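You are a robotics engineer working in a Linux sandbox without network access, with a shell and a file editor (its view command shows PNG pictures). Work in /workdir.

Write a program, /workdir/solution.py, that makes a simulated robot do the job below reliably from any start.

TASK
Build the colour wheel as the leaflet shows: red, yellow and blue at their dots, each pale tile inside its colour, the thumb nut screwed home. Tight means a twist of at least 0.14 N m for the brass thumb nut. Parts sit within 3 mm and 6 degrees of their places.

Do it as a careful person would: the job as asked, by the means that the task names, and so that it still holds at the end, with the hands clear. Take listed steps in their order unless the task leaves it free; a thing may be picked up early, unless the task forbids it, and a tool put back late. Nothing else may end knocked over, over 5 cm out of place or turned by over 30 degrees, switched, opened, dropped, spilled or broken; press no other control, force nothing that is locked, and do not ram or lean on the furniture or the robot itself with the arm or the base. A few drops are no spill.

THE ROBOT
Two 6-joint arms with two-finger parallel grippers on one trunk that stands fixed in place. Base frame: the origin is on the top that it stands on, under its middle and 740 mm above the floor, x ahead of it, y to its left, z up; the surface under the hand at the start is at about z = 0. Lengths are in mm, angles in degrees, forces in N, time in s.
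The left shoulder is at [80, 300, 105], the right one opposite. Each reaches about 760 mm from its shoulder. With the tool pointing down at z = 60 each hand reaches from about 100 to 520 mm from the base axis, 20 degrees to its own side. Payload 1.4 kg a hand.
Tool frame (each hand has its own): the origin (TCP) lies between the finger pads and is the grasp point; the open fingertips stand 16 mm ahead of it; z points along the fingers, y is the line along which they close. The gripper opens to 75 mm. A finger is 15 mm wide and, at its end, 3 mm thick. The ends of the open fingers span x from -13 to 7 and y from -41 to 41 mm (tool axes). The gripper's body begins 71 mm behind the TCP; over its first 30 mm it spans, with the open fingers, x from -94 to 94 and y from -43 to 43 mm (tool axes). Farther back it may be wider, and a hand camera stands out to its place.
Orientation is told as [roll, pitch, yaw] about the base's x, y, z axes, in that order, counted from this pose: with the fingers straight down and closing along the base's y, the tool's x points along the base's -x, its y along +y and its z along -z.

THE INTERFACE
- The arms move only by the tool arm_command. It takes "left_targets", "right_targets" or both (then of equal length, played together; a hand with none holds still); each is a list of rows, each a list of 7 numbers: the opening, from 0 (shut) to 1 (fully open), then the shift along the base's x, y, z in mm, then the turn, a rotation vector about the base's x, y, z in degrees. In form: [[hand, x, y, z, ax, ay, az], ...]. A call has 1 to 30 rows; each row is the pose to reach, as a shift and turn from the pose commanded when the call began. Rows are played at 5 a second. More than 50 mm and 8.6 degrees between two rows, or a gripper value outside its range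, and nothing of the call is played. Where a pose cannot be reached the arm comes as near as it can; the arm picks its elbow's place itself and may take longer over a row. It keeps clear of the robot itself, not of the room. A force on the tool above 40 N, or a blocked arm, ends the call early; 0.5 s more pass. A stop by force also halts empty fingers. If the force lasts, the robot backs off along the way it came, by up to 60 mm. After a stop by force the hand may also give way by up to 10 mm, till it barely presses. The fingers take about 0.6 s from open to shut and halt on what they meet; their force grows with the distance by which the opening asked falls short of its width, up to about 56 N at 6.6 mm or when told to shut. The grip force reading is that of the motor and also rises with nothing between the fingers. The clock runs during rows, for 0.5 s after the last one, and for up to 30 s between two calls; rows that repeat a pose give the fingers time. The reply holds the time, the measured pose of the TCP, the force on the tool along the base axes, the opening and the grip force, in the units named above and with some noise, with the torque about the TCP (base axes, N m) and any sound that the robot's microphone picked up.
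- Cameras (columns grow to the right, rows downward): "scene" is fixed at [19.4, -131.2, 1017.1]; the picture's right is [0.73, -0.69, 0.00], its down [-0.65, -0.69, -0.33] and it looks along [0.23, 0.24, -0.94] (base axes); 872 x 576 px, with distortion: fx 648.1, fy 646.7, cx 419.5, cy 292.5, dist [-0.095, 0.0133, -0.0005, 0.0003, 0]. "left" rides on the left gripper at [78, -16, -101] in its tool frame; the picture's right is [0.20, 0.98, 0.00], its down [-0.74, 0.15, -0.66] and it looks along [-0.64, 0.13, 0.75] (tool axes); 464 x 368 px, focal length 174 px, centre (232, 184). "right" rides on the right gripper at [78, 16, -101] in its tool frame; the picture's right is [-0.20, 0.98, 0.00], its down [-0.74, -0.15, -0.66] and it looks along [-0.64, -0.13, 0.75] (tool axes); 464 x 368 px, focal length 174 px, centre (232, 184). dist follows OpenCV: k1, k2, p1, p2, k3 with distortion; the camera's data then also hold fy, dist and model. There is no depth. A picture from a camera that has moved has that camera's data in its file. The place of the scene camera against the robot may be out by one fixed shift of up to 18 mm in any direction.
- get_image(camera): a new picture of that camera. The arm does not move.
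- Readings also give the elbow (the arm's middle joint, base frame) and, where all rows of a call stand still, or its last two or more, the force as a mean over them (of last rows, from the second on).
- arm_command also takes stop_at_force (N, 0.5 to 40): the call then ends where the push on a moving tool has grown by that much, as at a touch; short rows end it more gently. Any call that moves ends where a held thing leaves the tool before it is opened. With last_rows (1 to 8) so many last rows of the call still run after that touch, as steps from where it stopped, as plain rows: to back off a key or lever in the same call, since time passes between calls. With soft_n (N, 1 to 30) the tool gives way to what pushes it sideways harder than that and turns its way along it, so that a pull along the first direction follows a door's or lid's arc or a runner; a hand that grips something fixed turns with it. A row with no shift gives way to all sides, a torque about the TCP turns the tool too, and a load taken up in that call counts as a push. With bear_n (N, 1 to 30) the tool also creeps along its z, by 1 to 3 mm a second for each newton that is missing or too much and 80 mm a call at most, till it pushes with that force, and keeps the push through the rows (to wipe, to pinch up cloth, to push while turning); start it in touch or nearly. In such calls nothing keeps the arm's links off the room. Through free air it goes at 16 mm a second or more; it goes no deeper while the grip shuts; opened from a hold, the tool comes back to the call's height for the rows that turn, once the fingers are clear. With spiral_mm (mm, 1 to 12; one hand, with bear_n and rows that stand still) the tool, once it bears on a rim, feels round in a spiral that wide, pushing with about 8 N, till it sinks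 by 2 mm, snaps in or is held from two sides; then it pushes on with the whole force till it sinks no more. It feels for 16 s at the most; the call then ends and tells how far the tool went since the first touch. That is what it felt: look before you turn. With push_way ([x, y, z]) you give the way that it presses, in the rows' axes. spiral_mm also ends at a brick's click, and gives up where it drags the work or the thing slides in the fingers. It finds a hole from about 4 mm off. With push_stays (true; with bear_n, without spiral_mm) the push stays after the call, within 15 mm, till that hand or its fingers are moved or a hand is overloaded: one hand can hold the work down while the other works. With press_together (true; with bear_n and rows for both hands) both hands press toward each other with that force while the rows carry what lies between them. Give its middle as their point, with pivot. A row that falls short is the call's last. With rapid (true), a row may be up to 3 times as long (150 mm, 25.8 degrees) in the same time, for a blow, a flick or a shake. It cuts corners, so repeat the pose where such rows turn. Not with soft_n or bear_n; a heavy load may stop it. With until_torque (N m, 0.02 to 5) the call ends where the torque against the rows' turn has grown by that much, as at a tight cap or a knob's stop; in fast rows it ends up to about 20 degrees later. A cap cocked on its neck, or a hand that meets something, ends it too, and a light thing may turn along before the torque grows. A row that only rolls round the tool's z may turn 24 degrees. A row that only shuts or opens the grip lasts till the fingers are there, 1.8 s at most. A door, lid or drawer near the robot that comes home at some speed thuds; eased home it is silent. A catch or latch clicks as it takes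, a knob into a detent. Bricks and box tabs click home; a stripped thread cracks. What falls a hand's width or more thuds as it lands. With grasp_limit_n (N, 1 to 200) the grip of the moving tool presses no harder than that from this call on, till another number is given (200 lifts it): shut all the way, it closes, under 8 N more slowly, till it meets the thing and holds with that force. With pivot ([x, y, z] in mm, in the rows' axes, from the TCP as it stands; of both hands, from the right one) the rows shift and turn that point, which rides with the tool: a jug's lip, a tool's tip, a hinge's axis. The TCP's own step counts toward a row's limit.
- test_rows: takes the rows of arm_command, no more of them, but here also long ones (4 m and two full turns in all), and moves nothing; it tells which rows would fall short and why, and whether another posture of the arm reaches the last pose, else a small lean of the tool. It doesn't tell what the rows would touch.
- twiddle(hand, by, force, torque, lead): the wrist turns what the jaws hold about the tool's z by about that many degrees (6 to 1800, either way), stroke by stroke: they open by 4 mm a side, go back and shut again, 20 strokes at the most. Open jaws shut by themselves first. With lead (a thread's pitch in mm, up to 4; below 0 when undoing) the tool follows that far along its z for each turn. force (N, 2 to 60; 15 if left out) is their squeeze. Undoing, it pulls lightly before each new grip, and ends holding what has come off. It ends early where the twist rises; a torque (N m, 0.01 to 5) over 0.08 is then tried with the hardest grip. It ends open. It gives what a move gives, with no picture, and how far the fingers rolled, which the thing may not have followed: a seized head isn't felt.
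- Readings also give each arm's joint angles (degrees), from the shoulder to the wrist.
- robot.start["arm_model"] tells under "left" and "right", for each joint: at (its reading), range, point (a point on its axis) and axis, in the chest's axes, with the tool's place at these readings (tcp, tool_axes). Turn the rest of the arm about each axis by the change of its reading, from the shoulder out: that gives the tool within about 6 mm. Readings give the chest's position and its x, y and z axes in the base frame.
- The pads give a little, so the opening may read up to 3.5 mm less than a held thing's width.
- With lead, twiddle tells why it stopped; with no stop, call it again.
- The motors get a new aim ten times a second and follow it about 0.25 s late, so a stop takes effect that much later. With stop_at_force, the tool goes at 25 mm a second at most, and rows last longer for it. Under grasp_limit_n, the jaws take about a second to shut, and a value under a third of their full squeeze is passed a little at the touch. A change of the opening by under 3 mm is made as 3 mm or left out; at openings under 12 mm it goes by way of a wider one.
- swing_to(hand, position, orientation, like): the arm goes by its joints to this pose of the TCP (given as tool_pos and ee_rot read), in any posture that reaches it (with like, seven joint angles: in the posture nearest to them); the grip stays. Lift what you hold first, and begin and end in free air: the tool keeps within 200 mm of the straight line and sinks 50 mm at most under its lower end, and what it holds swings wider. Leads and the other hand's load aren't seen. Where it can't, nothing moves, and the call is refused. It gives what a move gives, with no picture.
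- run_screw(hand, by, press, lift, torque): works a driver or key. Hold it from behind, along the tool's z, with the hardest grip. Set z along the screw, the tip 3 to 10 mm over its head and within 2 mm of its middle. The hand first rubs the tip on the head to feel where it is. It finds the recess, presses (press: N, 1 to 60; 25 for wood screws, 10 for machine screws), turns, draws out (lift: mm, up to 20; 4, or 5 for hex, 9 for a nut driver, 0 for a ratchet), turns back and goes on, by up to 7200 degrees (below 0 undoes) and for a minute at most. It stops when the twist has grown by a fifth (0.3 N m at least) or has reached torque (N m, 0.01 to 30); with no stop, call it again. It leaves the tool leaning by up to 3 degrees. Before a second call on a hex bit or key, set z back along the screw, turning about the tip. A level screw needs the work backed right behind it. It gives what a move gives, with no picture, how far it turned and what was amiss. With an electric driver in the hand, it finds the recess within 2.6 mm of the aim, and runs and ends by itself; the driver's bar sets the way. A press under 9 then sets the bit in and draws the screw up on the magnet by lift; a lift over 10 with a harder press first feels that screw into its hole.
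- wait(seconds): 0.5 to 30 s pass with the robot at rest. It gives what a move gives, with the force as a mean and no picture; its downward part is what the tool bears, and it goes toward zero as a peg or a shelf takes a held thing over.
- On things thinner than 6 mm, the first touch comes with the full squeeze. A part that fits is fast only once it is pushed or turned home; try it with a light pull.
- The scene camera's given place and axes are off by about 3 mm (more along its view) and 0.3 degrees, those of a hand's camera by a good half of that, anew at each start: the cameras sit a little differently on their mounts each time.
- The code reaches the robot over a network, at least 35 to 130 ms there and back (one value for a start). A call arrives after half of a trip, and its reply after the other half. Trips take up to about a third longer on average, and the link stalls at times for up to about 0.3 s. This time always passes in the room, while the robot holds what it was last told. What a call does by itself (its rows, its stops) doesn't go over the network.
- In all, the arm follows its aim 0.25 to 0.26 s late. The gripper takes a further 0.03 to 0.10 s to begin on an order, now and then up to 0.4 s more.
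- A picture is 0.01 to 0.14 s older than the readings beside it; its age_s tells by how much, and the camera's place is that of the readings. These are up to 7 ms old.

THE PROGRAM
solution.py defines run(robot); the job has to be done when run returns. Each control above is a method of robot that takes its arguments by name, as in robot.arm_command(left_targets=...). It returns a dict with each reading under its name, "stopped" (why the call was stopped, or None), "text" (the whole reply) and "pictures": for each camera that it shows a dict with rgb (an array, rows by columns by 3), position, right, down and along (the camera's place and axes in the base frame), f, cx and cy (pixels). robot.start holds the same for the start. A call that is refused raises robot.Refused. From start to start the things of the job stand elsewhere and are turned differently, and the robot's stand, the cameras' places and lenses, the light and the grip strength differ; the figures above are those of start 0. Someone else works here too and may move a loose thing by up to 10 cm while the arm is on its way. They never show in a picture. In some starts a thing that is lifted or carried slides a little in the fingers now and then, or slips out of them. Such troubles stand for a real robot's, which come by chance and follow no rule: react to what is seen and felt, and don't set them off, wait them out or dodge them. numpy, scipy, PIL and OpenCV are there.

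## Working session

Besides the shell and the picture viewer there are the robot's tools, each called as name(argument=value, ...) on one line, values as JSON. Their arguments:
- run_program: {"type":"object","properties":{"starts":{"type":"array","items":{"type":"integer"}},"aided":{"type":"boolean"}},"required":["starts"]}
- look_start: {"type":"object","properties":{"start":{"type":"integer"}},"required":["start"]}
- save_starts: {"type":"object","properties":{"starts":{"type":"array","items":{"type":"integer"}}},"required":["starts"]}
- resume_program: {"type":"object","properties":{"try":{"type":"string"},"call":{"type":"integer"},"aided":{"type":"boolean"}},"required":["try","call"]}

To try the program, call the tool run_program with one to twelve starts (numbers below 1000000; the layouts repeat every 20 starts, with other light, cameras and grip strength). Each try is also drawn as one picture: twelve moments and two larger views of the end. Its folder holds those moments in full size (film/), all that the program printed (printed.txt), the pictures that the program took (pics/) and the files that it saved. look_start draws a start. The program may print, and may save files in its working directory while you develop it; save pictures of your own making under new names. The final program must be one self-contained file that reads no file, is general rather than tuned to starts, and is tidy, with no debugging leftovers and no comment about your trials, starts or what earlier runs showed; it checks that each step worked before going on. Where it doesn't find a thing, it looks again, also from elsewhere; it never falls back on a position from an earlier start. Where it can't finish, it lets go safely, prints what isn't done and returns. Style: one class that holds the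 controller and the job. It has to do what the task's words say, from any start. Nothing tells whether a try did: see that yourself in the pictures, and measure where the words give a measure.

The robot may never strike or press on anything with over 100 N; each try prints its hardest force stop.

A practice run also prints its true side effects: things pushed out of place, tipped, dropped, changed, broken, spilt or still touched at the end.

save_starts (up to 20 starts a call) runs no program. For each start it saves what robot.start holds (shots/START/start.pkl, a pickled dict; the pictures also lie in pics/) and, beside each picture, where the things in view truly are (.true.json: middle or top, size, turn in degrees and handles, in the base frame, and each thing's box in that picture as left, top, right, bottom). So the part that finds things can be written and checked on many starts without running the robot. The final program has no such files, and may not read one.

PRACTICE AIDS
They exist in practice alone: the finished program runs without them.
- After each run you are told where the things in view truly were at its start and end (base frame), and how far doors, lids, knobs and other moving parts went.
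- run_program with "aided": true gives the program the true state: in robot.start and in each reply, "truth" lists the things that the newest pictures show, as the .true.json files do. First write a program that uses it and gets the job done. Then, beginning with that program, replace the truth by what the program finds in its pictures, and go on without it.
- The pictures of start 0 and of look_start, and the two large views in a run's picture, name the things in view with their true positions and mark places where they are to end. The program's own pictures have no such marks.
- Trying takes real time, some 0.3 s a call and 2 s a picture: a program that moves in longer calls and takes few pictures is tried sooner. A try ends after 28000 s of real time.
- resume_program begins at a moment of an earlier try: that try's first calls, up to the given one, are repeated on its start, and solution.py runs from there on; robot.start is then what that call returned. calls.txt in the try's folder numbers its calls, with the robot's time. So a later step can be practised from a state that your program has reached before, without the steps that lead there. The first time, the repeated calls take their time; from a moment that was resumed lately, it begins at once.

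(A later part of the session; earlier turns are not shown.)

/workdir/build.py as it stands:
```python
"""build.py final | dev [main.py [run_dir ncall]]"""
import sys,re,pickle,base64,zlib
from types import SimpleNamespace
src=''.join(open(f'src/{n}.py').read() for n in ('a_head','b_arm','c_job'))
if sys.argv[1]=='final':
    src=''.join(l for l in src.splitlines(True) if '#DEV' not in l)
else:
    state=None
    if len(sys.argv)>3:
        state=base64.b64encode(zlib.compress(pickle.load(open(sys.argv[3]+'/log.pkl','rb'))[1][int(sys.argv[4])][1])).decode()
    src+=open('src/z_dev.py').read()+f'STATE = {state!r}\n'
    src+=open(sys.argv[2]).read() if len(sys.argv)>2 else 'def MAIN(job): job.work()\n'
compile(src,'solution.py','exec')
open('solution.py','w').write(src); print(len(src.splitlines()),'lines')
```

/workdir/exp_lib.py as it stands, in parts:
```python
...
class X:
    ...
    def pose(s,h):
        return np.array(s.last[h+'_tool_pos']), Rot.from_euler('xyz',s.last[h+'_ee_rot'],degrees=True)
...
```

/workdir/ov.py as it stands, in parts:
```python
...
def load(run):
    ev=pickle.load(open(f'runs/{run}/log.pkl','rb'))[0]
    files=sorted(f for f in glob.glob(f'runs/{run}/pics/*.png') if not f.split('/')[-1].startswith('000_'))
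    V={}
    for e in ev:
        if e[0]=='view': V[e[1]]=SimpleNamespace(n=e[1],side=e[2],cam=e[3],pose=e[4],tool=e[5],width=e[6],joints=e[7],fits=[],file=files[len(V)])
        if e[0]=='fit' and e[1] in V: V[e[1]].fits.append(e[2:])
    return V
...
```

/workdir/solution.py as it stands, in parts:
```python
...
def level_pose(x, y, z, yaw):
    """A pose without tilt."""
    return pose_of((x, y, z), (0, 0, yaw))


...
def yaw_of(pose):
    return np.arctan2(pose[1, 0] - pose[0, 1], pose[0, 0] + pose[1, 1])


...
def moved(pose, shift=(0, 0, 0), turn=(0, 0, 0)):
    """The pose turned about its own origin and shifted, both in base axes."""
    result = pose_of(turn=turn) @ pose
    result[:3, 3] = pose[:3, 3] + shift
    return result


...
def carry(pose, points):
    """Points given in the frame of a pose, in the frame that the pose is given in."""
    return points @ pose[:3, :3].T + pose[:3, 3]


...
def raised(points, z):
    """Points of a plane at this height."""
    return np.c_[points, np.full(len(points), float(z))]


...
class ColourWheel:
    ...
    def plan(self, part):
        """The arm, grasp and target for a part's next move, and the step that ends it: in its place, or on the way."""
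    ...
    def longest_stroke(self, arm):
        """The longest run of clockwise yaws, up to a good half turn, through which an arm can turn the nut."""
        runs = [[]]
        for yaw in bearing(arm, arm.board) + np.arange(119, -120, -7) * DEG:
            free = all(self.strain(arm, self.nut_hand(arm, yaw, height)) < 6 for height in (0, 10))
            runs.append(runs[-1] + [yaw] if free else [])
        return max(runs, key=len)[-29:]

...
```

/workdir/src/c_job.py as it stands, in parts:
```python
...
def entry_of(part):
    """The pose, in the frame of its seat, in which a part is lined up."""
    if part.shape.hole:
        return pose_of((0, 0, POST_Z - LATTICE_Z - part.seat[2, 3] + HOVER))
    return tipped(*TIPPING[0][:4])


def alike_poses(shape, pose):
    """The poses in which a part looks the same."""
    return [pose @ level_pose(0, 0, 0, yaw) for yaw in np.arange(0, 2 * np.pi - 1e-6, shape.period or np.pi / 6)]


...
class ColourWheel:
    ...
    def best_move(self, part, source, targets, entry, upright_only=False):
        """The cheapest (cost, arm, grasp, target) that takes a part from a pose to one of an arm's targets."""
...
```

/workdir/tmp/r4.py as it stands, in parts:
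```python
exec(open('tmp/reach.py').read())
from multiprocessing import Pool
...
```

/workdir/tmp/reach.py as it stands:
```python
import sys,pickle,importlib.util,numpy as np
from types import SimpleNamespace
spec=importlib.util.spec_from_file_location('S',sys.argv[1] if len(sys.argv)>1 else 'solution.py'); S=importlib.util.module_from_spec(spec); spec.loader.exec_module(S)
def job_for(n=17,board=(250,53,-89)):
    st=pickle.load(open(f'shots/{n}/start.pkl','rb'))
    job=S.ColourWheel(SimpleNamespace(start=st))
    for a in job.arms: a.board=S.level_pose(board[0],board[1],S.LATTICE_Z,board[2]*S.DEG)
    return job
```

run_program(starts=[517,502,506,505,514,516,617,515], aided=true)

```text
start 517: the program ran to its end; ended at 894 s after 408 calls; force stops 0; side effects: none; picture: runs/042_start517/film.png
truly, at the start (base frame, mm): colour wheel board middle [250.0, 53.0, 34.0], turned -89.0 degrees; large red tile middle [293.0, -176.0, 18.0], turned -87.0 degrees; large orange tile middle [383.0, 366.0, 18.0], turned -101.0 degrees; large yellow tile middle [203.0, 364.0, 18.0], turned 81.0 degrees; large blue tile middle [289.0, 361.0, 18.0], turned -75.0 degrees; large purple tile middle [393.0, -186.0, 18.0], turned 91.0 degrees; small pale red tile middle [198.0, 243.0, 18.0], turned -59.0 degrees; small pale orange tile middle [255.0, -267.0, 18.0], turned 0.0 degrees; small pale yellow tile middle [325.0, -272.0, 18.0], turned -175.0 degrees; small pale green tile middle [330.0, 249.0, 18.0], turned -109.0 degrees; small pale blue tile middle [185.0, -261.0, 18.0], turned -25.0 degrees; small pale purple tile middle [265.0, 243.0, 18.0], turned 71.0 degrees; wooden spacer middle [399.0, 245.0, 16.0], turned -89.0 degrees; black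 pointer middle [235.0, -323.0, 11.0], turned -95.0 degrees; brass thumb nut middle [383.0, -316.0, 11.0], turned 85.0 degrees; tile tray middle [295.0, 314.0, 7.0], turned -89.0 degrees
truly, at the end (base frame, mm): colour wheel board middle [250.0, 52.0, 34.0], turned -89.0 degrees; large red tile middle [324.0, 54.0, 25.0], turned -89.0 degrees; large orange tile middle [288.0, -11.0, 25.0], turned -149.0 degrees; large yellow tile middle [213.0, -14.0, 25.0], turned 151.0 degrees; large green tile middle [175.0, 50.0, 25.0], turned 91.0 degrees; large blue tile middle [211.0, 116.0, 25.0], turned 31.0 degrees; large purple tile middle [286.0, 117.0, 25.0], turned -28.0 degrees; small pale red tile middle [287.0, 54.0, 25.0], turned -89.0 degrees; small pale orange tile middle [268.0, 20.0, 25.0], turned -149.0 degrees; small pale yellow tile middle [232.0, 20.0, 25.0], turned 150.0 degrees; small pale green tile middle [213.0, 52.0, 25.0], turned 91.0 degrees; small pale blue tile middle [231.0, 83.0, 25.0], turned 31.0 degrees; small pale purple tile middle [267.0, 85.0, 25.0], turned -29.0 degrees; wooden spacer middle [250.0, 53.0, 31.0], turned -148.0 degrees; black pointer middle [250.0, 52.0, 50.0], turned -149.0 degrees; brass thumb nut middle [250.0, 52.0, 72.0], turned 179.0 degrees
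The large red tile needs another try.
Not done: the thumb nut isn't tight
time 894.0 placed 15

start 502: the program ran to its end; ended at 903 s after 408 calls; force stops 0; side effects: none; picture: runs/042_start502/film.png
truly, at the start (base frame, mm): colour wheel board middle [253.0, 106.0, 34.0], turned -94.0 degrees; large red tile middle [292.0, -143.0, 18.0], turned -75.0 degrees; large orange tile middle [381.0, 427.0, 18.0], turned -102.0 degrees; large yellow tile middle [201.0, 426.0, 18.0], turned 80.0 degrees; large blue tile middle [287.0, 422.0, 18.0], turned -76.0 degrees; large purple tile middle [393.0, -132.0, 18.0], turned 103.0 degrees; small pale red tile middle [194.0, 306.0, 18.0], turned -60.0 degrees; small pale orange tile middle [275.0, -241.0, 18.0], turned 12.0 degrees; small pale yellow tile middle [344.0, -230.0, 18.0], turned -163.0 degrees; small pale green tile middle [327.0, 310.0, 18.0], turned -110.0 degrees; small pale blue tile middle [205.0, -249.0, 18.0], turned -13.0 degrees; small pale purple tile middle [262.0, 305.0, 18.0], turned 70.0 degrees; wooden spacer middle [396.0, 306.0, 16.0], turned -90.0 degrees; black pointer middle [267.0, -299.0, 11.0], turned -83.0 degrees; brass thumb nut middle [410.0, -261.0, 11.0], turned 97.0 degrees; tile tray middle [293.0, 375.0, 7.0], turned -90.0 degrees
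truly, at the end (base frame, mm): colour wheel board middle [253.0, 106.0, 34.0], turned -94.0 degrees; large red tile middle [328.0, 100.0, 25.0], turned -94.0 degrees; large orange tile middle [286.0, 39.0, 25.0], turned -154.0 degrees; large yellow tile middle [212.0, 43.0, 25.0], turned 147.0 degrees; large green tile middle [179.0, 111.0, 25.0], turned 86.0 degrees; large blue tile middle [220.0, 173.0, 25.0], turned 26.0 degrees; large purple tile middle [295.0, 168.0, 25.0], turned -34.0 degrees; small pale red tile middle [290.0, 103.0, 25.0], turned -94.0 degrees; small pale orange tile middle [269.0, 72.0, 25.0], turned -153.0 degrees; small pale yellow tile middle [233.0, 75.0, 25.0], turned 147.0 degrees; small pale green tile middle [217.0, 109.0, 25.0], turned 86.0 degrees; small pale blue tile middle [237.0, 139.0, 25.0], turned 26.0 degrees; small pale purple tile middle [274.0, 137.0, 25.0], turned -34.0 degrees; wooden spacer middle [253.0, 106.0, 31.0], turned 57.0 degrees; black pointer middle [253.0, 106.0, 50.0], turned -155.0 degrees; brass thumb nut middle [253.0, 106.0, 72.0], turned 120.0 degrees
Not done: the thumb nut isn't tight
time 903.5 placed 15

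start 506: the program ran to its end; ended at 828 s after 381 calls; force stops 0; side effects: none; picture: runs/042_start506/film.png
truly, at the start (base frame, mm): colour wheel board middle [268.0, 48.0, 34.0], turned -97.0 degrees; large red tile middle [293.0, -188.0, 18.0], turned -81.0 degrees; large orange tile middle [404.0, 381.0, 18.0], turned -102.0 degrees; large yellow tile middle [223.0, 381.0, 18.0], turned 80.0 degrees; large blue tile middle [310.0, 377.0, 18.0], turned -76.0 degrees; large purple tile middle [394.0, -186.0, 18.0], turned 97.0 degrees; small pale red tile middle [216.0, 261.0, 18.0], turned -60.0 degrees; small pale orange tile middle [266.0, -283.0, 18.0], turned 6.0 degrees; small pale yellow tile middle [336.0, -279.0, 18.0], turned -169.0 degrees; small pale green tile middle [349.0, 264.0, 18.0], turned -110.0 degrees; small pale blue tile middle [196.0, -285.0, 18.0], turned -19.0 degrees; small pale purple tile middle [284.0, 260.0, 18.0], turned 70.0 degrees; wooden spacer middle [418.0, 260.0, 16.0], turned -90.0 degrees; black pointer middle [252.0, -340.0, 11.0], turned -89.0 degrees; brass thumb nut middle [399.0, -317.0, 11.0], turned 91.0 degrees; tile tray middle [315.0, 330.0, 7.0], turned -90.0 degrees
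truly, at the end (base frame, mm): colour wheel board middle [269.0, 47.0, 34.0], turned -96.0 degrees; large red tile middle [343.0, 38.0, 25.0], turned -96.0 degrees; large orange tile middle [299.0, -21.0, 25.0], turned -157.0 degrees; large yellow tile middle [225.0, -13.0, 25.0], turned 144.0 degrees; large green tile middle [195.0, 55.0, 25.0], turned 84.0 degrees; large blue tile middle [239.0, 115.0, 25.0], turned 24.0 degrees; large purple tile middle [313.0, 107.0, 25.0], turned -36.0 degrees; small pale red tile middle [306.0, 44.0, 25.0], turned -96.0 degrees; small pale orange tile middle [285.0, 13.0, 25.0], turned -156.0 degrees; small pale yellow tile middle [247.0, 17.0, 25.0], turned 143.0 degrees; small pale green tile middle [232.0, 52.0, 25.0], turned 84.0 degrees; small pale blue tile middle [254.0, 82.0, 25.0], turned 24.0 degrees; small pale purple tile middle [291.0, 77.0, 25.0], turned -37.0 degrees; wooden spacer middle [269.0, 48.0, 31.0], turned -126.0 degrees; black pointer middle [269.0, 47.0, 50.0], turned -156.0 degrees; brass thumb nut middle [269.0, 47.0, 72.0], turned 144.0 degrees
Not done: the thumb nut isn't tight
time 827.9 placed 15

start 505: the program ran to its end; ended at 822 s after 366 calls; force stops 0; side effects: none; picture: runs/042_start505/film.png
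truly, at the start (base frame, mm): colour wheel board middle [270.0, 17.0, 34.0], turned -91.0 degrees; large red tile middle [313.0, -234.0, 18.0], turned 78.0 degrees; large orange tile middle [404.0, 331.0, 18.0], turned -102.0 degrees; large yellow tile middle [223.0, 331.0, 18.0], turned 80.0 degrees; large blue tile middle [310.0, 327.0, 18.0], turned -76.0 degrees; large purple tile middle [392.0, -231.0, 18.0], turned 94.0 degrees; small pale red tile middle [216.0, 211.0, 18.0], turned -60.0 degrees; small pale orange tile middle [259.0, -320.0, 18.0], turned 3.0 degrees; small pale yellow tile middle [329.0, -320.0, 18.0], turned -172.0 degrees; small pale green tile middle [349.0, 214.0, 18.0], turned -110.0 degrees; small pale blue tile middle [189.0, -318.0, 18.0], turned -22.0 degrees; small pale purple tile middle [284.0, 210.0, 18.0], turned 70.0 degrees; wooden spacer middle [418.0, 210.0, 16.0], turned -90.0 degrees; black pointer middle [242.0, -376.0, 11.0], turned -92.0 degrees; brass thumb nut middle [390.0, -361.0, 11.0], turned 88.0 degrees; tile tray middle [315.0, 280.0, 7.0], turned -90.0 degrees
truly, at the end (base frame, mm): colour wheel board middle [270.0, 17.0, 34.0], turned -91.0 degrees; large red tile middle [344.0, 16.0, 25.0], turned -91.0 degrees; large orange tile middle [306.0, -48.0, 25.0], turned -150.0 degrees; large yellow tile middle [232.0, -48.0, 25.0], turned 150.0 degrees; large green tile middle [195.0, 17.0, 25.0], turned 89.0 degrees; large blue tile middle [233.0, 82.0, 25.0], turned 29.0 degrees; large purple tile middle [308.0, 81.0, 25.0], turned -30.0 degrees; small pale red tile middle [307.0, 16.0, 25.0], turned -90.0 degrees; small pale orange tile middle [288.0, -16.0, 25.0], turned -151.0 degrees; small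 pale yellow tile middle [251.0, -15.0, 25.0], turned 149.0 degrees; small pale green tile middle [233.0, 18.0, 25.0], turned 90.0 degrees; small pale blue tile middle [251.0, 49.0, 25.0], turned 29.0 degrees; small pale purple tile middle [289.0, 49.0, 25.0], turned -30.0 degrees; wooden spacer middle [270.0, 17.0, 31.0], turned -122.0 degrees; black pointer middle [270.0, 16.0, 50.0], turned -150.0 degrees; brass thumb nut middle [270.0, 17.0, 72.0], turned -31.0 degrees
The large orange tile needs another try.
Not done: the thumb nut isn't tight
time 822.0 placed 15

start 514: the program ran to its end; ended at 825 s after 363 calls; force stops 0; side effects: none; picture: runs/042_start514/film.png
truly, at the start (base frame, mm): colour wheel board middle [294.0, -2.0, 34.0], turned -83.0 degrees; large red tile middle [297.0, -224.0, 18.0], turned -83.0 degrees; large orange tile middle [404.0, 331.0, 18.0], turned -102.0 degrees; large yellow tile middle [223.0, 331.0, 18.0], turned 80.0 degrees; large green tile middle [199.0, -222.0, 18.0], turned -97.0 degrees; large blue tile middle [310.0, 327.0, 18.0], turned -76.0 degrees; large purple tile middle [398.0, -227.0, 18.0], turned 95.0 degrees; small pale orange tile middle [266.0, -318.0, 18.0], turned 4.0 degrees; small pale yellow tile middle [336.0, -317.0, 18.0], turned -171.0 degrees; small pale green tile middle [349.0, 214.0, 18.0], turned -110.0 degrees; small pale blue tile middle [196.0, -317.0, 18.0], turned -21.0 degrees; small pale purple tile middle [284.0, 210.0, 18.0], turned 70.0 degrees; wooden spacer middle [418.0, 210.0, 16.0], turned -90.0 degrees; black pointer middle [250.0, -375.0, 11.0], turned -91.0 degrees; brass thumb nut middle [397.0, -357.0, 11.0], turned 89.0 degrees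; tile tray middle [315.0, 280.0, 7.0], turned -90.0 degrees
truly, at the end (base frame, mm): colour wheel board middle [294.0, -2.0, 34.0], turned -83.0 degrees; large red tile middle [368.0, 6.0, 25.0], turned -83.0 degrees; large orange tile middle [339.0, -61.0, 25.0], turned -143.0 degrees; large yellow tile middle [265.0, -71.0, 25.0], turned 156.0 degrees; large green tile middle [220.0, -11.0, 25.0], turned 97.0 degrees; large blue tile middle [249.0, 58.0, 25.0], turned 37.0 degrees; large purple tile middle [324.0, 67.0, 25.0], turned -23.0 degrees; small pale red tile middle [331.0, 3.0, 25.0], turned -83.0 degrees; small pale orange tile middle [316.0, -32.0, 25.0], turned -143.0 degrees; small pale yellow tile middle [280.0, -36.0, 25.0], turned 157.0 degrees; small pale green tile middle [257.0, -7.0, 25.0], turned 97.0 degrees; small pale blue tile middle [272.0, 27.0, 25.0], turned 37.0 degrees; small pale purple tile middle [309.0, 33.0, 25.0], turned -23.0 degrees; wooden spacer middle [294.0, -2.0, 31.0], turned 67.0 degrees; black pointer middle [294.0, -2.0, 50.0], turned -143.0 degrees; brass thumb nut middle [294.0, -2.0, 72.0], turned 126.0 degrees
The pale red tile needs another try.
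Not done: the thumb nut isn't tight
time 824.6 placed 15

start 516: the program ran to its end; ended at 877 s after 388 calls; force stops 0; side effects: none; picture: runs/042_start516/film.png
truly, at the start (base frame, mm): colour wheel board middle [298.0, 50.0, 34.0], turned -176.0 degrees; large red tile middle [353.0, -179.0, 18.0], turned -117.0 degrees; large orange tile middle [435.0, 385.0, 18.0], turned -104.0 degrees; large yellow tile middle [255.0, 390.0, 18.0], turned 78.0 degrees; large green tile middle [244.0, -173.0, 18.0], turned -98.0 degrees; large blue tile middle [341.0, 384.0, 18.0], turned -78.0 degrees; large purple tile middle [443.0, -182.0, 18.0], turned 94.0 degrees; small pale red tile middle [245.0, 271.0, 18.0], turned -62.0 degrees; small pale orange tile middle [309.0, -271.0, 18.0], turned 3.0 degrees; small pale yellow tile middle [379.0, -271.0, 18.0], turned -172.0 degrees; small pale green tile middle [378.0, 270.0, 18.0], turned -112.0 degrees; small pale blue tile middle [239.0, -269.0, 18.0], turned -22.0 degrees; small pale purple tile middle [313.0, 267.0, 18.0], turned 68.0 degrees; wooden spacer middle [447.0, 264.0, 16.0], turned -92.0 degrees; black pointer middle [292.0, -327.0, 11.0], turned -92.0 degrees; brass thumb nut middle [440.0, -312.0, 11.0], turned 88.0 degrees
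truly, at the end (base frame, mm): colour wheel board middle [298.0, 49.0, 34.0], turned -176.0 degrees; large red tile middle [304.0, -25.0, 25.0], turned -176.0 degrees; large orange tile middle [236.0, 8.0, 25.0], turned 124.0 degrees; large yellow tile middle [231.0, 82.0, 25.0], turned 64.0 degrees; large green tile middle [292.0, 123.0, 25.0], turned 4.0 degrees; large blue tile middle [360.0, 92.0, 25.0], turned -56.0 degrees; large purple tile middle [365.0, 16.0, 25.0], turned -116.0 degrees; small pale red tile middle [301.0, 13.0, 25.0], turned -176.0 degrees; small pale orange tile middle [267.0, 28.0, 25.0], turned 124.0 degrees; small pale yellow tile middle [264.0, 65.0, 25.0], turned 65.0 degrees; small pale green tile middle [296.0, 86.0, 25.0], turned 4.0 degrees; small pale blue tile middle [329.0, 70.0, 25.0], turned -56.0 degrees; small pale purple tile middle [332.0, 33.0, 25.0], turned -116.0 degrees; wooden spacer middle [298.0, 49.0, 31.0], turned -149.0 degrees; black pointer middle [298.0, 49.0, 50.0], turned 124.0 degrees; brass thumb nut middle [298.0, 49.0, 72.0], turned -27.0 degrees
Not done: the thumb nut isn't tight
time 876.9 placed 15

start 617: the program ran to its end; ended at 795 s after 364 calls; force stops 0; side effects: none; picture: runs/042_start617/film.png
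truly, at the start (base frame, mm): colour wheel board middle [250.0, 53.0, 34.0], turned -89.0 degrees; large red tile middle [293.0, -176.0, 18.0], turned -87.0 degrees; large orange tile middle [383.0, 366.0, 18.0], turned -101.0 degrees; large yellow tile middle [203.0, 364.0, 18.0], turned 81.0 degrees; large green tile middle [196.0, -166.0, 18.0], turned -101.0 degrees; large blue tile middle [289.0, 361.0, 18.0], turned -75.0 degrees; large purple tile middle [393.0, -186.0, 18.0], turned 91.0 degrees; small pale red tile middle [198.0, 243.0, 18.0], turned -59.0 degrees; small pale orange tile middle [255.0, -267.0, 18.0], turned 0.0 degrees; small pale yellow tile middle [325.0, -272.0, 18.0], turned -175.0 degrees; small pale green tile middle [330.0, 249.0, 18.0], turned -109.0 degrees; small pale blue tile middle [185.0, -261.0, 18.0], turned -25.0 degrees; small pale purple tile middle [265.0, 243.0, 18.0], turned 71.0 degrees; wooden spacer middle [399.0, 245.0, 16.0], turned -89.0 degrees; black pointer middle [235.0, -323.0, 11.0], turned -95.0 degrees; brass thumb nut middle [383.0, -316.0, 11.0], turned 85.0 degrees
truly, at the end (base frame, mm): colour wheel board middle [249.0, 52.0, 34.0], turned -89.0 degrees; large red tile middle [324.0, 53.0, 25.0], turned -89.0 degrees; large orange tile middle [288.0, -11.0, 25.0], turned -149.0 degrees; large yellow tile middle [213.0, -13.0, 25.0], turned 151.0 degrees; large green tile middle [175.0, 51.0, 25.0], turned 91.0 degrees; large blue tile middle [211.0, 116.0, 25.0], turned 31.0 degrees; large purple tile middle [286.0, 117.0, 25.0], turned -29.0 degrees; small pale red tile middle [287.0, 53.0, 25.0], turned -89.0 degrees; small pale orange tile middle [269.0, 21.0, 25.0], turned -149.0 degrees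; small pale yellow tile middle [231.0, 20.0, 25.0], turned 150.0 degrees; small pale green tile middle [212.0, 52.0, 25.0], turned 91.0 degrees; small pale blue tile middle [230.0, 84.0, 25.0], turned 31.0 degrees; small pale purple tile middle [267.0, 85.0, 25.0], turned -30.0 degrees; wooden spacer middle [249.0, 53.0, 31.0], turned -148.0 degrees; black pointer middle [249.0, 52.0, 50.0], turned -149.0 degrees; brass thumb nut middle [249.0, 52.0, 72.0], turned 179.0 degrees
Not done: the thumb nut isn't tight
time 795.0 placed 15

start 515: the program ran to its end; ended at 909 s after 419 calls; force stops 0; side effects: none; picture: runs/042_start515/film.png
truly, at the start (base frame, mm): colour wheel board middle [374.0, 45.0, 34.0], turned 179.0 degrees; large red tile middle [349.0, -184.0, 18.0], turned -79.0 degrees; large orange tile middle [425.0, 371.0, 18.0], turned -101.0 degrees; large yellow tile middle [245.0, 370.0, 18.0], turned 81.0 degrees; large green tile middle [251.0, -189.0, 18.0], turned -93.0 degrees; large blue tile middle [331.0, 367.0, 18.0], turned -75.0 degrees; large purple tile middle [449.0, -179.0, 18.0], turned 99.0 degrees; small pale red tile middle [239.0, 250.0, 18.0], turned -59.0 degrees; small pale orange tile middle [325.0, -280.0, 18.0], turned 8.0 degrees; small pale yellow tile middle [394.0, -274.0, 18.0], turned -167.0 degrees; small pale green tile middle [372.0, 254.0, 18.0], turned -109.0 degrees; small pale blue tile middle [254.0, -284.0, 18.0], turned -17.0 degrees; small pale purple tile middle [307.0, 249.0, 18.0], turned 71.0 degrees; wooden spacer middle [441.0, 251.0, 16.0], turned -89.0 degrees; black pointer middle [313.0, -338.0, 11.0], turned -87.0 degrees; brass thumb nut middle [459.0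, -309.0, 11.0], turned 93.0 degrees
truly, at the end (base frame, mm): colour wheel board middle [374.0, 45.0, 34.0], turned 180.0 degrees; large red tile middle [374.0, -30.0, 25.0], turned 180.0 degrees; large orange tile middle [309.0, 9.0, 25.0], turned 120.0 degrees; large yellow tile middle [310.0, 83.0, 25.0], turned 60.0 degrees; large green tile middle [374.0, 120.0, 25.0], turned 0.0 degrees; large blue tile middle [439.0, 83.0, 25.0], turned -60.0 degrees; large purple tile middle [438.0, 7.0, 25.0], turned -120.0 degrees; small pale red tile middle [374.0, 8.0, 25.0], turned 180.0 degrees; small pale orange tile middle [341.0, 27.0, 25.0], turned 119.0 degrees; small pale yellow tile middle [342.0, 64.0, 25.0], turned 60.0 degrees; small pale green tile middle [374.0, 82.0, 25.0], turned -1.0 degrees; small pale blue tile middle [406.0, 63.0, 25.0], turned -60.0 degrees; small pale purple tile middle [406.0, 26.0, 25.0], turned -121.0 degrees; wooden spacer middle [374.0, 45.0, 31.0], turned 60.0 degrees; black pointer middle [374.0, 45.0, 50.0], turned -60.0 degrees; brass thumb nut middle [374.0, 45.0, 72.0], turned -55.0 degrees
Not done: the thumb nut isn't tight
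time 908.9 placed 15
```

```bash
cd /workdir; for r in runs/042_*; do echo == $r; sed -n '/CHECKPOINT before test/,/CHECKPOINT before thumb/p' $r/notes.txt | grep -E "TEST|PLAN|shut|SLIPPED|LOWERED|seated|STOPPED|TEXT|refit" | cut -c1-150; done
```

```text
== runs/042_start502
 779.2 c350 p111 TEST move 0.27 [229.19 -276.96 4.00]
 786.9 c353 p112 refit 0.88 119 [-3.39 1.20 -0.94] z 1.73 tilt 0.11 [31.95 0.28 0.35 0.00] 0.64
 790.4 c355 p113 refit 0.88 118 [1.26 -0.74 -0.60] z 1.12 tilt 0.48 [29.23 0.26 0.26 0.00] 0.00
 798.7 c359 p113 shut 24.90 touched True z 3.29 seen 1.12 off [0.02 -0.20 0.35]
 808.4 c365 p114 TEST moved True
 814.7 c368 p115 PLAN pointer right cost 3.31 yaw 0.00 lean 30.00 relay False [252.81 108.08]
 817.9 c370 p116 refit 0.87 119 [-0.08 -0.15 1.08] z 5.81 tilt 1.20 [35.71 0.19 0.34 0.00] 0.55
 821.4 c372 p117 refit 0.83 119 [0.48 0.72 1.11] z 6.92 tilt 0.80 [27.77 0.11 0.31 0.00] 0.01
 832.5 c377 p117 shut 25.10 touched True z 4.55 seen 6.92 off [-0.12 0.81 0.38]
 852.0 c385 p120 SLIPPED pointer 26.00 [0.27 -0.65 15.54 -0.38 -0.03 0.03]
 856.2 c386 p120 LOWERED pointer [1.82 -0.22 -4.58 -0.17 -0.82 -0.08]
 858.9 c389 p121 seated pointer 0.84 112 [0.18 -0.46 -0.05 -0.02 0.12 -0.95] 3.10 
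 858.9 c389 p121 PLAN thumb nut right cost 1.57 yaw -75.00 lean 0.00 relay False [253.38 109.50]
 864.5 c391 p122 refit 0.92 75 [4.06 -0.16 -0.71] z 2.15 tilt 0.58 [42.93 0.75 0.61 0.00] 0.14
 868.1 c393 p123 refit 0.76 76 [-0.25 1.38 -0.54] z 1.60 tilt 0.21 [42.92 0.77 0.59 0.00] 0.02
 876.7 c397 p123 shut 26.60 touched True z 0.23 seen 1.60 off [1.02 -0.21 1.27]
 895.3 c405 p126 SLIPPED thumb nut 12.00 [0.04 1.02 7.97 0.62 -0.10 -0.03]
== runs/042_start505
 690.4 c305 p100 TEST move 0.17 [219.38 -300.00 4.00]
 698.0 c308 p101 refit 0.86 117 [0.86 -3.42 -1.56] z 0.93 tilt 0.72 [38.70 0.16 0.27 0.00] 0.00
 701.8 c310 p102 refit 0.82 118 [-0.82 0.16 -0.19] z 0.74 tilt 0.67 [27.76 0.16 0.20 0.00] 0.00
 710.2 c314 p102 shut 25.00 touched True z 5.47 seen 0.74 off [-0.83 0.49 0.94]
 720.8 c320 p103 TEST moved True
 726.6 c323 p104 PLAN pointer right cost 0.27 yaw 0.00 lean 30.00 relay False [273.37 19.20]
 730.2 c325 p105 refit 0.87 119 [0.06 0.04 -0.28] z 2.39 tilt 0.60 [29.95 0.13 0.28 0.00] 0.00
 733.7 c327 p106 refit 0.82 119 [0.13 0.01 0.34] z 2.74 tilt 0.28 [22.18 0.10 0.21 0.00] 0.00
 742.2 c331 p106 shut 25.00 touched True z 6.37 seen 2.74 off [0.84 -0.08 0.63]
 761.5 c339 p109 SLIPPED pointer 26.00 [-0.73 -0.38 17.18 -0.10 0.20 0.06]
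 765.7 c340 p109 LOWERED pointer [0.23 -0.56 -1.20 -0.32 -0.41 0.14]
 768.3 c343 p110 seated pointer 0.78 119 [0.21 0.01 -0.03 -0.04 0.07 0.27] 0.89 
 768.3 c343 p110 PLAN thumb nut right cost 0.17 yaw 75.00 lean 0.00 relay False [273.73 20.00]
 777.0 c346 p111 refit 0.72 75 [-0.33 -0.10 -0.72] z 2.83 tilt 0.42 [41.56 0.78 0.42 0.00] 0.00
 780.7 c348 p112 refit 0.75 75 [0.15 2.27 -0.25] z 2.58 tilt 0.15 [42.17 0.80 0.32 0.00] 0.05
 783.6 c350 p113 refit 0.73 75 [0.41 0.45 0.15] z 2.73 tilt 0.26 [41.39 0.79 0.32 0.00] 0.03
 792.1 c354 p113 shut 26.20 touched True z 3.83 seen 2.73 off [0.55 -0.21 0.85]
 814.2 c363 p116 SLIPPED thumb nut 12.00 [-0.37 -0.50 6.78 -0.20 0.63 0.03]
== runs/042_start506
 683.8 c314 p106 TEST move 0.17 [226.18 -300.00 4.00]
 692.0 c317 p107 refit 0.85 119 [-2.63 1.27 0.36] z 3.28 tilt 0.82 [29.30 0.21 0.25 0.00] 0.00
 695.5 c319 p108 refit 0.87 118 [1.34 0.54 -0.79] z 2.50 tilt 0.85 [35.06 0.14 0.22 0.00] 0.00
 704.1 c323 p108 shut 24.90 touched True z 4.28 seen 2.50 off [1.82 -1.01 0.07]
 713.4 c329 p109 TEST moved True
 719.7 c332 p110 PLAN pointer right cost 1.57 yaw 0.00 lean 30.00 relay False [271.95 51.46]
 722.9 c334 p111 refit 0.92 119 [-1.95 -0.27 -0.41] z 2.99 tilt 0.96 [33.35 0.13 0.26 0.00] 0.00
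 726.5 c336 p112 refit 0.85 119 [0.58 0.26 0.13] z 3.11 tilt 0.64 [28.96 0.11 0.26 0.00] 0.00
 735.6 c340 p112 shut 24.90 touched True z 5.34 seen 3.11 off [0.50 -0.39 -0.16]
 755.3 c348 p115 SLIPPED pointer 26.00 [-0.87 -0.14 17.32 0.03 0.26 0.19]
 759.5 c349 p115 LOWERED pointer [-0.25 -0.27 -0.70 -0.10 -0.26 0.12]
 762.2 c352 p116 seated pointer 0.70 115 [-0.01 -0.02 -0.14 -0.08 0.04 0.17] 1.20 
 762.2 c352 p116 PLAN thumb nut right cost 0.23 yaw -90.00 lean 0.00 relay False [271.99 51.76]
 767.7 c354 p117 refit 0.86 74 [4.18 1.30 0.33] z 3.69 tilt 0.07 [44.08 0.75 0.62 0.00] 0.18
 771.3 c356 p118 refit 0.79 75 [-0.11 0.55 0.59] z 4.28 tilt 0.13 [42.22 0.75 0.49 0.00] 0.12
 782.3 c361 p118 shut 26.70 touched True z 0.96 seen 4.28 off [1.58 -0.57 1.05]
 801.2 c369 p121 SLIPPED thumb nut 12.00 [3.33 -1.52 10.78 0.37 -1.43 -0.16]
 820.1 c378 p124 SLIPPED thumb nut 12.00 [0.70 -0.22 7.27 0.09 -0.57 -0.13]
== runs/042_start514
 698.5 c305 p100 TEST move 0.19 [226.47 -300.00 4.00]
 706.6 c308 p101 refit 0.89 118 [-2.19 2.30 0.34] z 2.92 tilt 0.42 [29.93 0.22 0.29 0.00] 0.00
 710.4 c310 p102 refit 0.81 118 [1.18 -0.26 -0.70] z 2.22 tilt 0.35 [26.20 0.18 0.21 0.00] 0.00
 719.3 c314 p102 shut 24.80 touched True z 4.95 seen 2.22 off [-0.03 -0.66 0.13]
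 730.0 c320 p103 TEST moved True
 735.9 c323 p104 PLAN pointer right cost 0.16 yaw 0.00 lean 20.00 relay False [293.43 -1.15]
 739.2 c325 p105 refit 0.80 119 [0.14 0.37 -0.22] z 2.83 tilt 0.82 [32.22 0.18 0.30 0.00] 0.00
 742.9 c327 p106 refit 0.86 118 [0.80 -0.47 -1.40] z 1.43 tilt 0.70 [32.18 0.17 0.25 0.00] 0.00
 751.5 c331 p106 shut 24.80 touched True z 4.40 seen 1.43 off [0.34 -0.15 -0.17]
 770.7 c339 p109 SLIPPED pointer 26.00 [-1.67 -0.30 17.05 0.07 0.31 0.09]
 774.9 c340 p109 LOWERED pointer [-0.97 -1.01 -1.30 -0.29 -0.01 0.13]
 777.8 c343 p110 seated pointer 0.80 114 [-0.34 -0.01 -0.10 -0.11 0.07 -0.01] 0.38 
 777.8 c343 p110 PLAN thumb nut right cost 0.19 yaw -90.00 lean 0.00 relay False [294.05 -1.47]
 782.8 c345 p111 refit 0.85 75 [-0.06 -1.15 0.44] z 3.90 tilt 0.60 [45.21 0.67 0.82 0.00] 1.59
 786.6 c347 p112 refit 0.76 75 [-0.05 1.95 0.67] z 4.58 tilt 0.32 [43.21 0.70 0.62 0.00] 0.84
 797.9 c352 p112 shut 26.70 touched True z 1.67 seen 4.58 off [0.67 -0.12 1.55]
 816.8 c360 p115 SLIPPED thumb nut 12.00 [0.03 1.01 7.23 0.72 -0.28 0.01]
== runs/042_start515
 725.4 c335 p111 TEST move 0.27 [283.45 -300.00 4.00]
 733.3 c338 p112 refit 0.82 118 [-2.01 2.95 0.24] z 0.35 tilt 0.31 [35.62 0.21 0.42 0.00] 4.17
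 737.0 c340 p113 refit 0.81 118 [1.00 -0.04 -0.53] z -0.19 tilt 0.92 [30.51 0.19 0.27 0.00] 0.00
 745.6 c344 p113 shut 25.00 touched True z 2.72 seen -0.19 off [1.10 0.31 -0.67]
 755.2 c350 p114 TEST moved True
 760.8 c353 p115 PLAN pointer right cost 3.93 yaw 0.00 lean 20.00 relay True [170.00 -30.00]
 764.3 c355 p116 refit 0.87 119 [-0.56 0.27 -0.86] z 1.59 tilt 0.89 [26.18 0.22 0.40 0.00] 2.87
 768.0 c357 p117 refit 0.89 118 [1.63 0.15 -1.44] z 0.15 tilt 0.86 [32.25 0.20 0.28 0.00] 0.00
 776.4 c361 p117 shut 24.80 touched True z 2.95 seen 0.15 off [-0.15 -0.25 -0.23]
 787.5 c367 p118 PLAN pointer left cost 0.24 yaw 180.00 lean 20.00 relay False [375.29 43.27]
 801.9 c371 p119 refit 0.80 119 [2.47 -7.96 1.06] z 2.13 tilt 0.86 [355.43 0.05 0.35 0.00] 0.63
 808.4 c374 p120 refit 0.84 118 [0.72 0.68 0.27] z 2.40 tilt 1.36 [357.79 0.01 0.29 0.00] 0.00
 816.8 c378 p120 shut 24.80 touched True z 6.40 seen 2.40 off [-0.27 0.19 1.69]
 843.2 c392 p126 SLIPPED pointer 26.00 [0.11 0.58 15.34 -0.04 0.21 0.06]
 847.4 c393 p126 LOWERED pointer [-1.36 0.07 -1.22 0.07 0.61 0.10]
 850.0 c396 p127 seated pointer 0.87 119 [-0.66 -0.15 -0.10 0.01 0.00 0.15] 0.14 
 850.0 c396 p127 PLAN thumb nut right cost 1.75 yaw 90.00 lean 0.00 relay False [372.11 47.08]
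 867.0 c401 p128 refit 0.72 75 [6.55 -1.74 -0.54] z 3.07 tilt 0.23 [41.24 0.77 0.60 0.00] 0.01
 870.6 c403 p129 refit 0.84 76 [-0.13 0.55 -1.49] z 1.58 tilt 0.31 [41.17 0.82 0.35 0.00] 0.24
 878.8 c407 p129 shut 26.70 touched True z 1.41 seen 1.58 off [0.59 0.40 0.58]
 901.1 c416 p132 SLIPPED thumb nut 12.00 [-1.04 -0.58 6.52 -0.37 0.14 0.03]
== runs/042_start516
 702.2 c312 p104 TEST move 0.17 [270.41 -300.00 4.00]
 713.1 c316 p105 refit 0.84 117 [2.92 -2.17 1.04] z 1.09 tilt 0.64 [23.71 0.13 0.34 0.00] 0.50
 716.7 c318 p106 refit 0.84 118 [-1.66 0.15 0.31] z 1.40 tilt 1.01 [26.70 0.11 0.26 0.00] 0.00
 725.4 c322 p106 shut 25.10 touched True z 3.62 seen 1.40 off [-1.30 -0.06 0.32]
 735.3 c328 p107 TEST moved True
 741.4 c331 p108 PLAN pointer right cost 3.81 yaw 0.00 lean 20.00 relay True [120.00 -80.00]
 745.0 c333 p109 refit 0.85 118 [-0.78 0.03 -1.05] z 1.28 tilt 1.55 [24.29 0.15 0.32 0.00] 0.07
 748.9 c335 p110 refit 0.86 118 [0.09 -0.45 0.14] z 1.41 tilt 1.00 [26.34 0.12 0.28 0.00] 0.00
 757.5 c339 p110 shut 24.70 touched True z 3.57 seen 1.41 off [0.14 -0.26 -0.34]
 768.7 c345 p111 PLAN pointer left cost 0.19 yaw 0.00 lean 20.00 relay False [297.93 49.49]
 779.2 c348 p112 refit 0.86 118 [-0.75 -0.37 2.75] z 2.36 tilt 0.03 [25.57 0.10 0.30 0.00] 0.00
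 782.8 c350 p113 refit 0.80 119 [-0.51 0.22 0.45] z 2.81 tilt 0.53 [20.05 0.09 0.28 0.00] 0.00
 791.6 c354 p113 shut 24.70 touched True z 3.36 seen 2.81 off [-0.58 0.84 0.33]
 812.2 c362 p116 SLIPPED pointer 26.00 [0.33 -0.36 15.72 0.07 0.06 -0.18]
 816.5 c363 p116 LOWERED pointer [1.23 -0.49 -0.74 -0.01 -0.34 -0.04]
 819.3 c366 p117 seated pointer 0.90 119 [-0.21 -0.23 0.01 0.03 0.01 0.14] 0.00 
 819.3 c366 p117 PLAN thumb nut right cost 0.22 yaw 75.00 lean 0.00 relay False [298.58 50.09]
 834.4 c370 p118 refit 0.79 75 [0.62 1.27 -0.10] z 2.88 tilt 0.58 [41.55 0.77 0.56 0.00] 0.01
 838.2 c372 p119 refit 0.89 76 [-0.25 -0.60 -0.02] z 2.86 tilt 0.15 [42.04 0.83 0.31 0.00] 0.31
 846.9 c376 p119 shut 26.20 touched True z 1.87 seen 2.86 off [0.34 0.15 1.23]
 869.0 c385 p122 SLIPPED thumb nut 12.00 [0.17 -0.54 6.43 -0.15 0.51 0.06]
== runs/042_start517
 747.6 c340 p115 TEST move 0.15 [215.02 -300.00 4.00]
 758.8 c344 p116 refit 0.87 119 [1.78 -2.60 -0.26] z 1.60 tilt 0.26 [26.59 0.21 0.36 0.00] 1.10
 762.6 c346 p117 refit 0.86 118 [-1.83 -0.32 -0.18] z 1.42 tilt 0.72 [24.82 0.23 0.34 0.00] 0.49
 772.2 c350 p117 shut 24.90 touched True z 3.82 seen 1.42 off [-0.91 0.58 0.53]
 781.9 c356 p118 TEST moved True
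 788.2 c359 p119 PLAN pointer right cost 0.67 yaw 0.00 lean 30.00 relay False [250.21 53.84]
 791.5 c361 p120 refit 0.87 119 [-1.19 -0.53 -0.74] z 2.04 tilt 1.31 [29.23 0.20 0.37 0.00] 1.29
 795.2 c363 p121 refit 0.83 118 [0.41 1.17 0.59] z 2.63 tilt 0.69 [28.49 0.12 0.39 0.00] 2.10
 803.8 c367 p121 shut 25.10 touched True z 4.57 seen 2.63 off [0.12 -0.03 1.05]
 823.4 c375 p124 SLIPPED pointer 26.00 [-0.57 -0.04 15.22 -0.12 -0.07 0.12]
 827.6 c376 p124 LOWERED pointer [-0.76 -0.69 -1.49 -0.03 -0.28 -0.01]
 830.5 c379 p125 seated pointer 0.71 115 [-0.22 -0.01 -0.11 -0.09 0.09 -0.14] 11.00 
 830.5 c379 p125 PLAN thumb nut right cost 0.20 yaw 75.00 lean 0.00 relay False [250.95 54.25]
 839.1 c382 p126 refit 0.68 74 [0.31 -2.27 -0.91] z 2.62 tilt 0.14 [41.14 0.80 0.55 0.00] 0.06
 842.7 c384 p127 refit 0.89 75 [0.09 1.52 -0.26] z 2.36 tilt 0.44 [41.07 0.86 0.35 0.00] 0.71
 851.4 c388 p127 shut 26.60 touched True z 1.74 seen 2.36 off [2.77 -0.02 1.04]
 882.3 c404 p134 SLIPPED thumb nut 12.00 [2.11 0.45 7.10 -0.47 -0.90 0.32]
== runs/042_start617
 660.9 c302 p100 TEST move 0.26 [214.19 -299.92 4.00]
 671.8 c306 p101 refit 0.90 119 [1.09 -1.94 -1.23] z 1.09 tilt 0.14 [28.01 0.14 0.30 0.00] 0.01
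 675.5 c308 p102 refit 0.83 119 [-0.27 0.41 -0.38] z 0.71 tilt 0.24 [34.18 0.14 0.23 0.00] 0.00
 683.7 c312 p102 shut 25.10 touched True z 4.04 seen 0.71 off [0.06 0.62 0.60]
 693.4 c318 p103 TEST moved True
 699.4 c321 p104 PLAN pointer right cost 0.70 yaw 0.00 lean 30.00 relay False [248.57 54.61]
 703.5 c323 p105 refit 0.88 119 [-0.72 -0.66 -0.01] z 2.52 tilt 1.10 [28.52 0.18 0.30 0.00] 0.00
 707.0 c325 p106 refit 0.82 119 [0.65 0.44 0.23] z 2.76 tilt 0.78 [30.14 0.14 0.24 0.00] 0.00
 715.2 c329 p106 shut 25.10 touched True z 4.69 seen 2.76 off [0.63 0.52 0.48]
 734.7 c337 p109 SLIPPED pointer 26.00 [-0.02 0.10 15.33 -0.11 -0.05 0.12]
 738.9 c338 p109 LOWERED pointer [-0.20 0.02 -1.15 -0.10 -0.37 0.04]
 741.8 c341 p110 seated pointer 0.75 119 [0.16 0.19 -0.10 -0.06 0.07 0.19] 0.08 
 741.8 c341 p110 PLAN thumb nut right cost 0.19 yaw 75.00 lean 0.00 relay False [248.91 54.73]
 750.3 c344 p111 refit 0.76 75 [0.22 -1.12 -0.43] z 2.37 tilt 0.33 [40.21 0.78 0.51 0.00] 0.05
 753.9 c346 p112 refit 0.80 76 [0.05 1.26 -0.07] z 2.31 tilt 0.34 [41.80 0.80 0.35 0.00] 0.04
 762.0 c350 p112 shut 26.50 touched True z 1.49 seen 2.31 off [0.10 -0.12 -0.11]
 783.4 c360 p116 SLIPPED thumb nut 12.00 [0.44 -0.34 6.95 -0.15 -0.59 0.13]
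```

```bash
cd /workdir && python3 build.py final && cat > tmp/r5.py <<'E'
exec(open('tmp/reach.py').read())
import json,time,glob
from multiprocessing import Pool
def things(n):
    out={}
    for f in glob.glob(f'shots/{n}/pics/*.true.json'):
        T=json.load(open(f)); T=T.get('things',T) if isinstance(T,dict) else T
        for t in T: out[t['name']]=t
    return out
def one(a):
    n,seed=a; rng=np.random.default_rng(seed*100+n); T=things(n); out=[]
    b=T['colour wheel board']; bx,by=b['centre'][:2]
    loose={k:t for k,t in T.items() if any(w in k for w in ('large','small','spacer','black','nut'))}
    homes=[np.array(t['centre'][:2]) for t in loose.values()]
    far=sorted(x for x,_ in homes)[-2]+45
    L=np.array([h for h in homes if h[1]>by]); R=np.array([h for h in homes if h[1]<by])
    boxes={1:(L.min(0)-(50,45),L.max(0)+(45,55)),-1:(R.min(0)-(50,30),R.max(0)+(45,55))}
    # the board, moved
    for _ in range(200):
        d=rng.uniform(30,100); t=rng.uniform(0,6.3); x,y=bx+d*np.cos(t),by+d*np.sin(t)
        if y+116<boxes[1][0][1] and y-116>boxes[-1][1][1] and x+116<far+40: break
    else: x,y=bx,by
    moved_board=seed%2
    if not moved_board: x,y=bx,by
    job=job_for(n,(x,y,b['yaw']+90+moved_board*rng.uniform(-25,25))); job.homes=homes; job.far=far
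    for p in job.parts:
        t=[t for k,t in loose.items() if p.name.replace('pale','small pale') in k]
        if t: p.seen=SimpleNamespace(pose=S.level_pose(*t[0]['centre'][:2],4,(t[0]['yaw']+90)*S.DEG))
    for p in job.parts:
        if p.seen is None: p.placed=True; continue
        if not moved_board:
            lo,hi=boxes[1 if p.seen.pose[1,3]>by else -1]
            for _ in range(200):
                d=rng.uniform(30,100); t=rng.uniform(0,6.3)
                q=S.moved(p.seen.pose,(d*np.cos(t),d*np.sin(t),0),(0,0,rng.uniform(-25,25)*S.DEG))
                o=S.carry(q,S.raised(p.shape.points,0))[:,:2]
                if (o>lo).all() and (o<hi).all(): p.seen.pose=q; break
        start=p.seen.pose.copy()
        for k in range(3):
            try: arm,g,target,dl=job.plan(p)
            except RuntimeError as e:
                out.append(f'FAIL {n} {seed} {p.name} step {k} at {start[:2,3].round()} yaw {S.yaw_of(start)/S.DEG:.0f} board {x:.0f},{y:.0f}'); break
            if dl.__name__=='insert': break
            p.seen.pose=target
        else: out.append(f'LOOP {n} {seed} {p.name} board {x:.0f},{y:.0f}')
        p.seen,p.placed=None,True
    s=max(len(job.longest_stroke(a)) for a in job.arms)
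    if s<12: out.append(f'STROKE {n} {seed} {s} board {x:.0f},{y:.0f}')
    return out or [f'ok {n} {seed} board {x:.0f},{y:.0f} stroke {s}']
with Pool(2) as p:
    for l in p.imap(one,[(n,s) for s in range(int(sys.argv[2]),int(sys.argv[3])) for n in range(20)]): print('\n'.join(l),flush=True)
E
cp solution.py tmp/cand.py; (time OMP_NUM_THREADS=1 timeout 560 python3 tmp/r5.py tmp/cand.py 0 4) > tmp/r5.out 2>&1; grep -c ^ok tmp/r5.out; grep -v ^ok tmp/r5.out | head -40; grep ^ok tmp/r5.out | sed -n 21,40p
```

```text
1486 lines
57
STROKE 1 1 11 board 384,-28
STROKE 12 1 11 board 384,28
STROKE 18 1 9 board 397,-32
STROKE 19 1 8 board 387,14

real	9m20.020s
user	0m0.569s
sys	0m0.097s
ok 0 1 board 302,66 stroke 29
ok 2 1 board 218,84 stroke 29
ok 3 1 board 363,-38 stroke 29
ok 4 1 board 381,139 stroke 29
ok 5 1 board 345,14 stroke 29
ok 6 1 board 364,73 stroke 29
ok 7 1 board 256,-92 stroke 29
ok 8 1 board 300,119 stroke 29
ok 9 1 board 317,-7 stroke 29
ok 10 1 board 218,-4 stroke 29
ok 11 1 board 371,-16 stroke 12
ok 13 1 board 363,26 stroke 29
ok 14 1 board 234,-8 stroke 29
ok 15 1 board 312,-4 stroke 29
ok 16 1 board 329,21 stroke 29
ok 17 1 board 210,38 stroke 29
ok 0 2 board 374,117 stroke 29
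ok 1 2 board 339,-5 stroke 29
ok 2 2 board 253,106 stroke 29
ok 3 2 board 335,-5 stroke 29
```

```bash
cd /workdir && cat > tmp/r6.py <<'E'
exec(open('tmp/reach.py').read())
import json,glob
for n in range(20):
    out={}
    for f in glob.glob(f'shots/{n}/pics/*.true.json'):
        T=json.load(open(f)); T=T.get('things',T) if isinstance(T,dict) else T
        for t in T: out[t['name']]=t
    xs=sorted(t['centre'][0] for k,t in out.items() if any(w in k for w in ('large','small','spacer','black','nut')))
    print(n,out['colour wheel board']['centre'][:2],'far',xs[-2]+45,[(k,t['centre'],t.get('size')) for k,t in out.items() if 'leaf' in k or 'stand' in k])
ys=np.arange(-60,61,15)
print('y',ys)
for x in range(360,441,10):
    row=[]
    for y in ys:
        job=job_for(1,(x,y,0)); job.far=505
        s=max(len(job.longest_stroke(a)) for a in job.arms)
        c=job.best_move(job.nut,S.level_pose(210,0,4,0),lambda arm:S.alike_poses(S.NUT,arm.board@job.nut.seat),S.entry_of(job.nut),True)[0]
        row.append('%2d/%4.1f'%(s,c))
    print(x,' '.join(row))
E
OMP_NUM_THREADS=1 python3 tmp/r6.py tmp/cand.py
```

```text
0 [374.0, 117.0] far 501.0 []
1 [339.0, -5.0] far 487.0 []
2 [253.0, 106.0] far 441.0 []
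3 [335.0, -5.0] far 489.0 []
4 [349.0, 107.0] far 499.0 []
5 [270.0, 17.0] far 449.0 []
6 [268.0, 48.0] far 449.0 []
7 [331.0, -102.0] far 499.0 []
8 [323.0, 88.0] far 510.0 []
9 [358.0, -6.0] far 488.0 []
10 [313.0, 4.0] far 499.0 []
11 [351.0, -52.0] far 497.0 []
12 [362.0, 59.0] far 509.0 []
13 [343.0, -2.0] far 499.0 []
14 [294.0, -2.0] far 449.0 []
15 [374.0, 45.0] far 494.0 []
16 [298.0, 50.0] far 488.0 []
17 [250.0, 53.0] far 438.0 []
18 [309.0, 3.0] far 490.0 []
19 [305.0, 2.0] far 510.0 []
y [-60 -45 -30 -15   0  15  30  45  60]
360 29/ 0.2 29/ 0.3 29/ 0.3 14/ 0.3 11/ 0.4 14/ 0.3 29/ 0.3 29/ 0.3 29/ 0.2
370 29/ 0.3 29/ 0.3 16/ 0.3 11/ 0.4  9/ 0.5 11/ 0.4 16/ 0.3 29/ 0.3 29/ 0.3
380 29/ 0.3 29/ 0.3 12/ 0.4 10/ 0.4  7/ 0.6 10/ 0.4 12/ 0.4 29/ 0.3 29/ 0.3
390 29/ 0.3 13/ 0.4 10/ 0.4  8/ 0.5  6/ 0.8  8/ 0.5 10/ 0.4 13/ 0.4 29/ 0.3
400 13/ 0.4 10/ 0.4  8/ 0.5  6/ 0.7  4/ 1.2  6/ 0.7  8/ 0.5 10/ 0.4 13/ 0.4
410 11/ 0.4  8/ 0.5  7/ 0.6  5/ 0.9  3/ 1.5  5/ 0.9  7/ 0.6  8/ 0.5 11/ 0.4
420  9/ 0.5  7/ 0.6  5/ 0.8  3/ 1.4  2/ inf  3/ 1.4  5/ 0.8  7/ 0.6  9/ 0.5
430  7/ 0.6  5/ 0.9  4/ 1.2  2/ inf  0/ inf  2/ inf  4/ 1.2  5/ 0.9  7/ 0.6
440  5/ 1.0  4/ 1.3  2/ inf  0/ inf  0/ inf  0/ inf  2/ inf  4/ 1.3  5/ 1.0
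```

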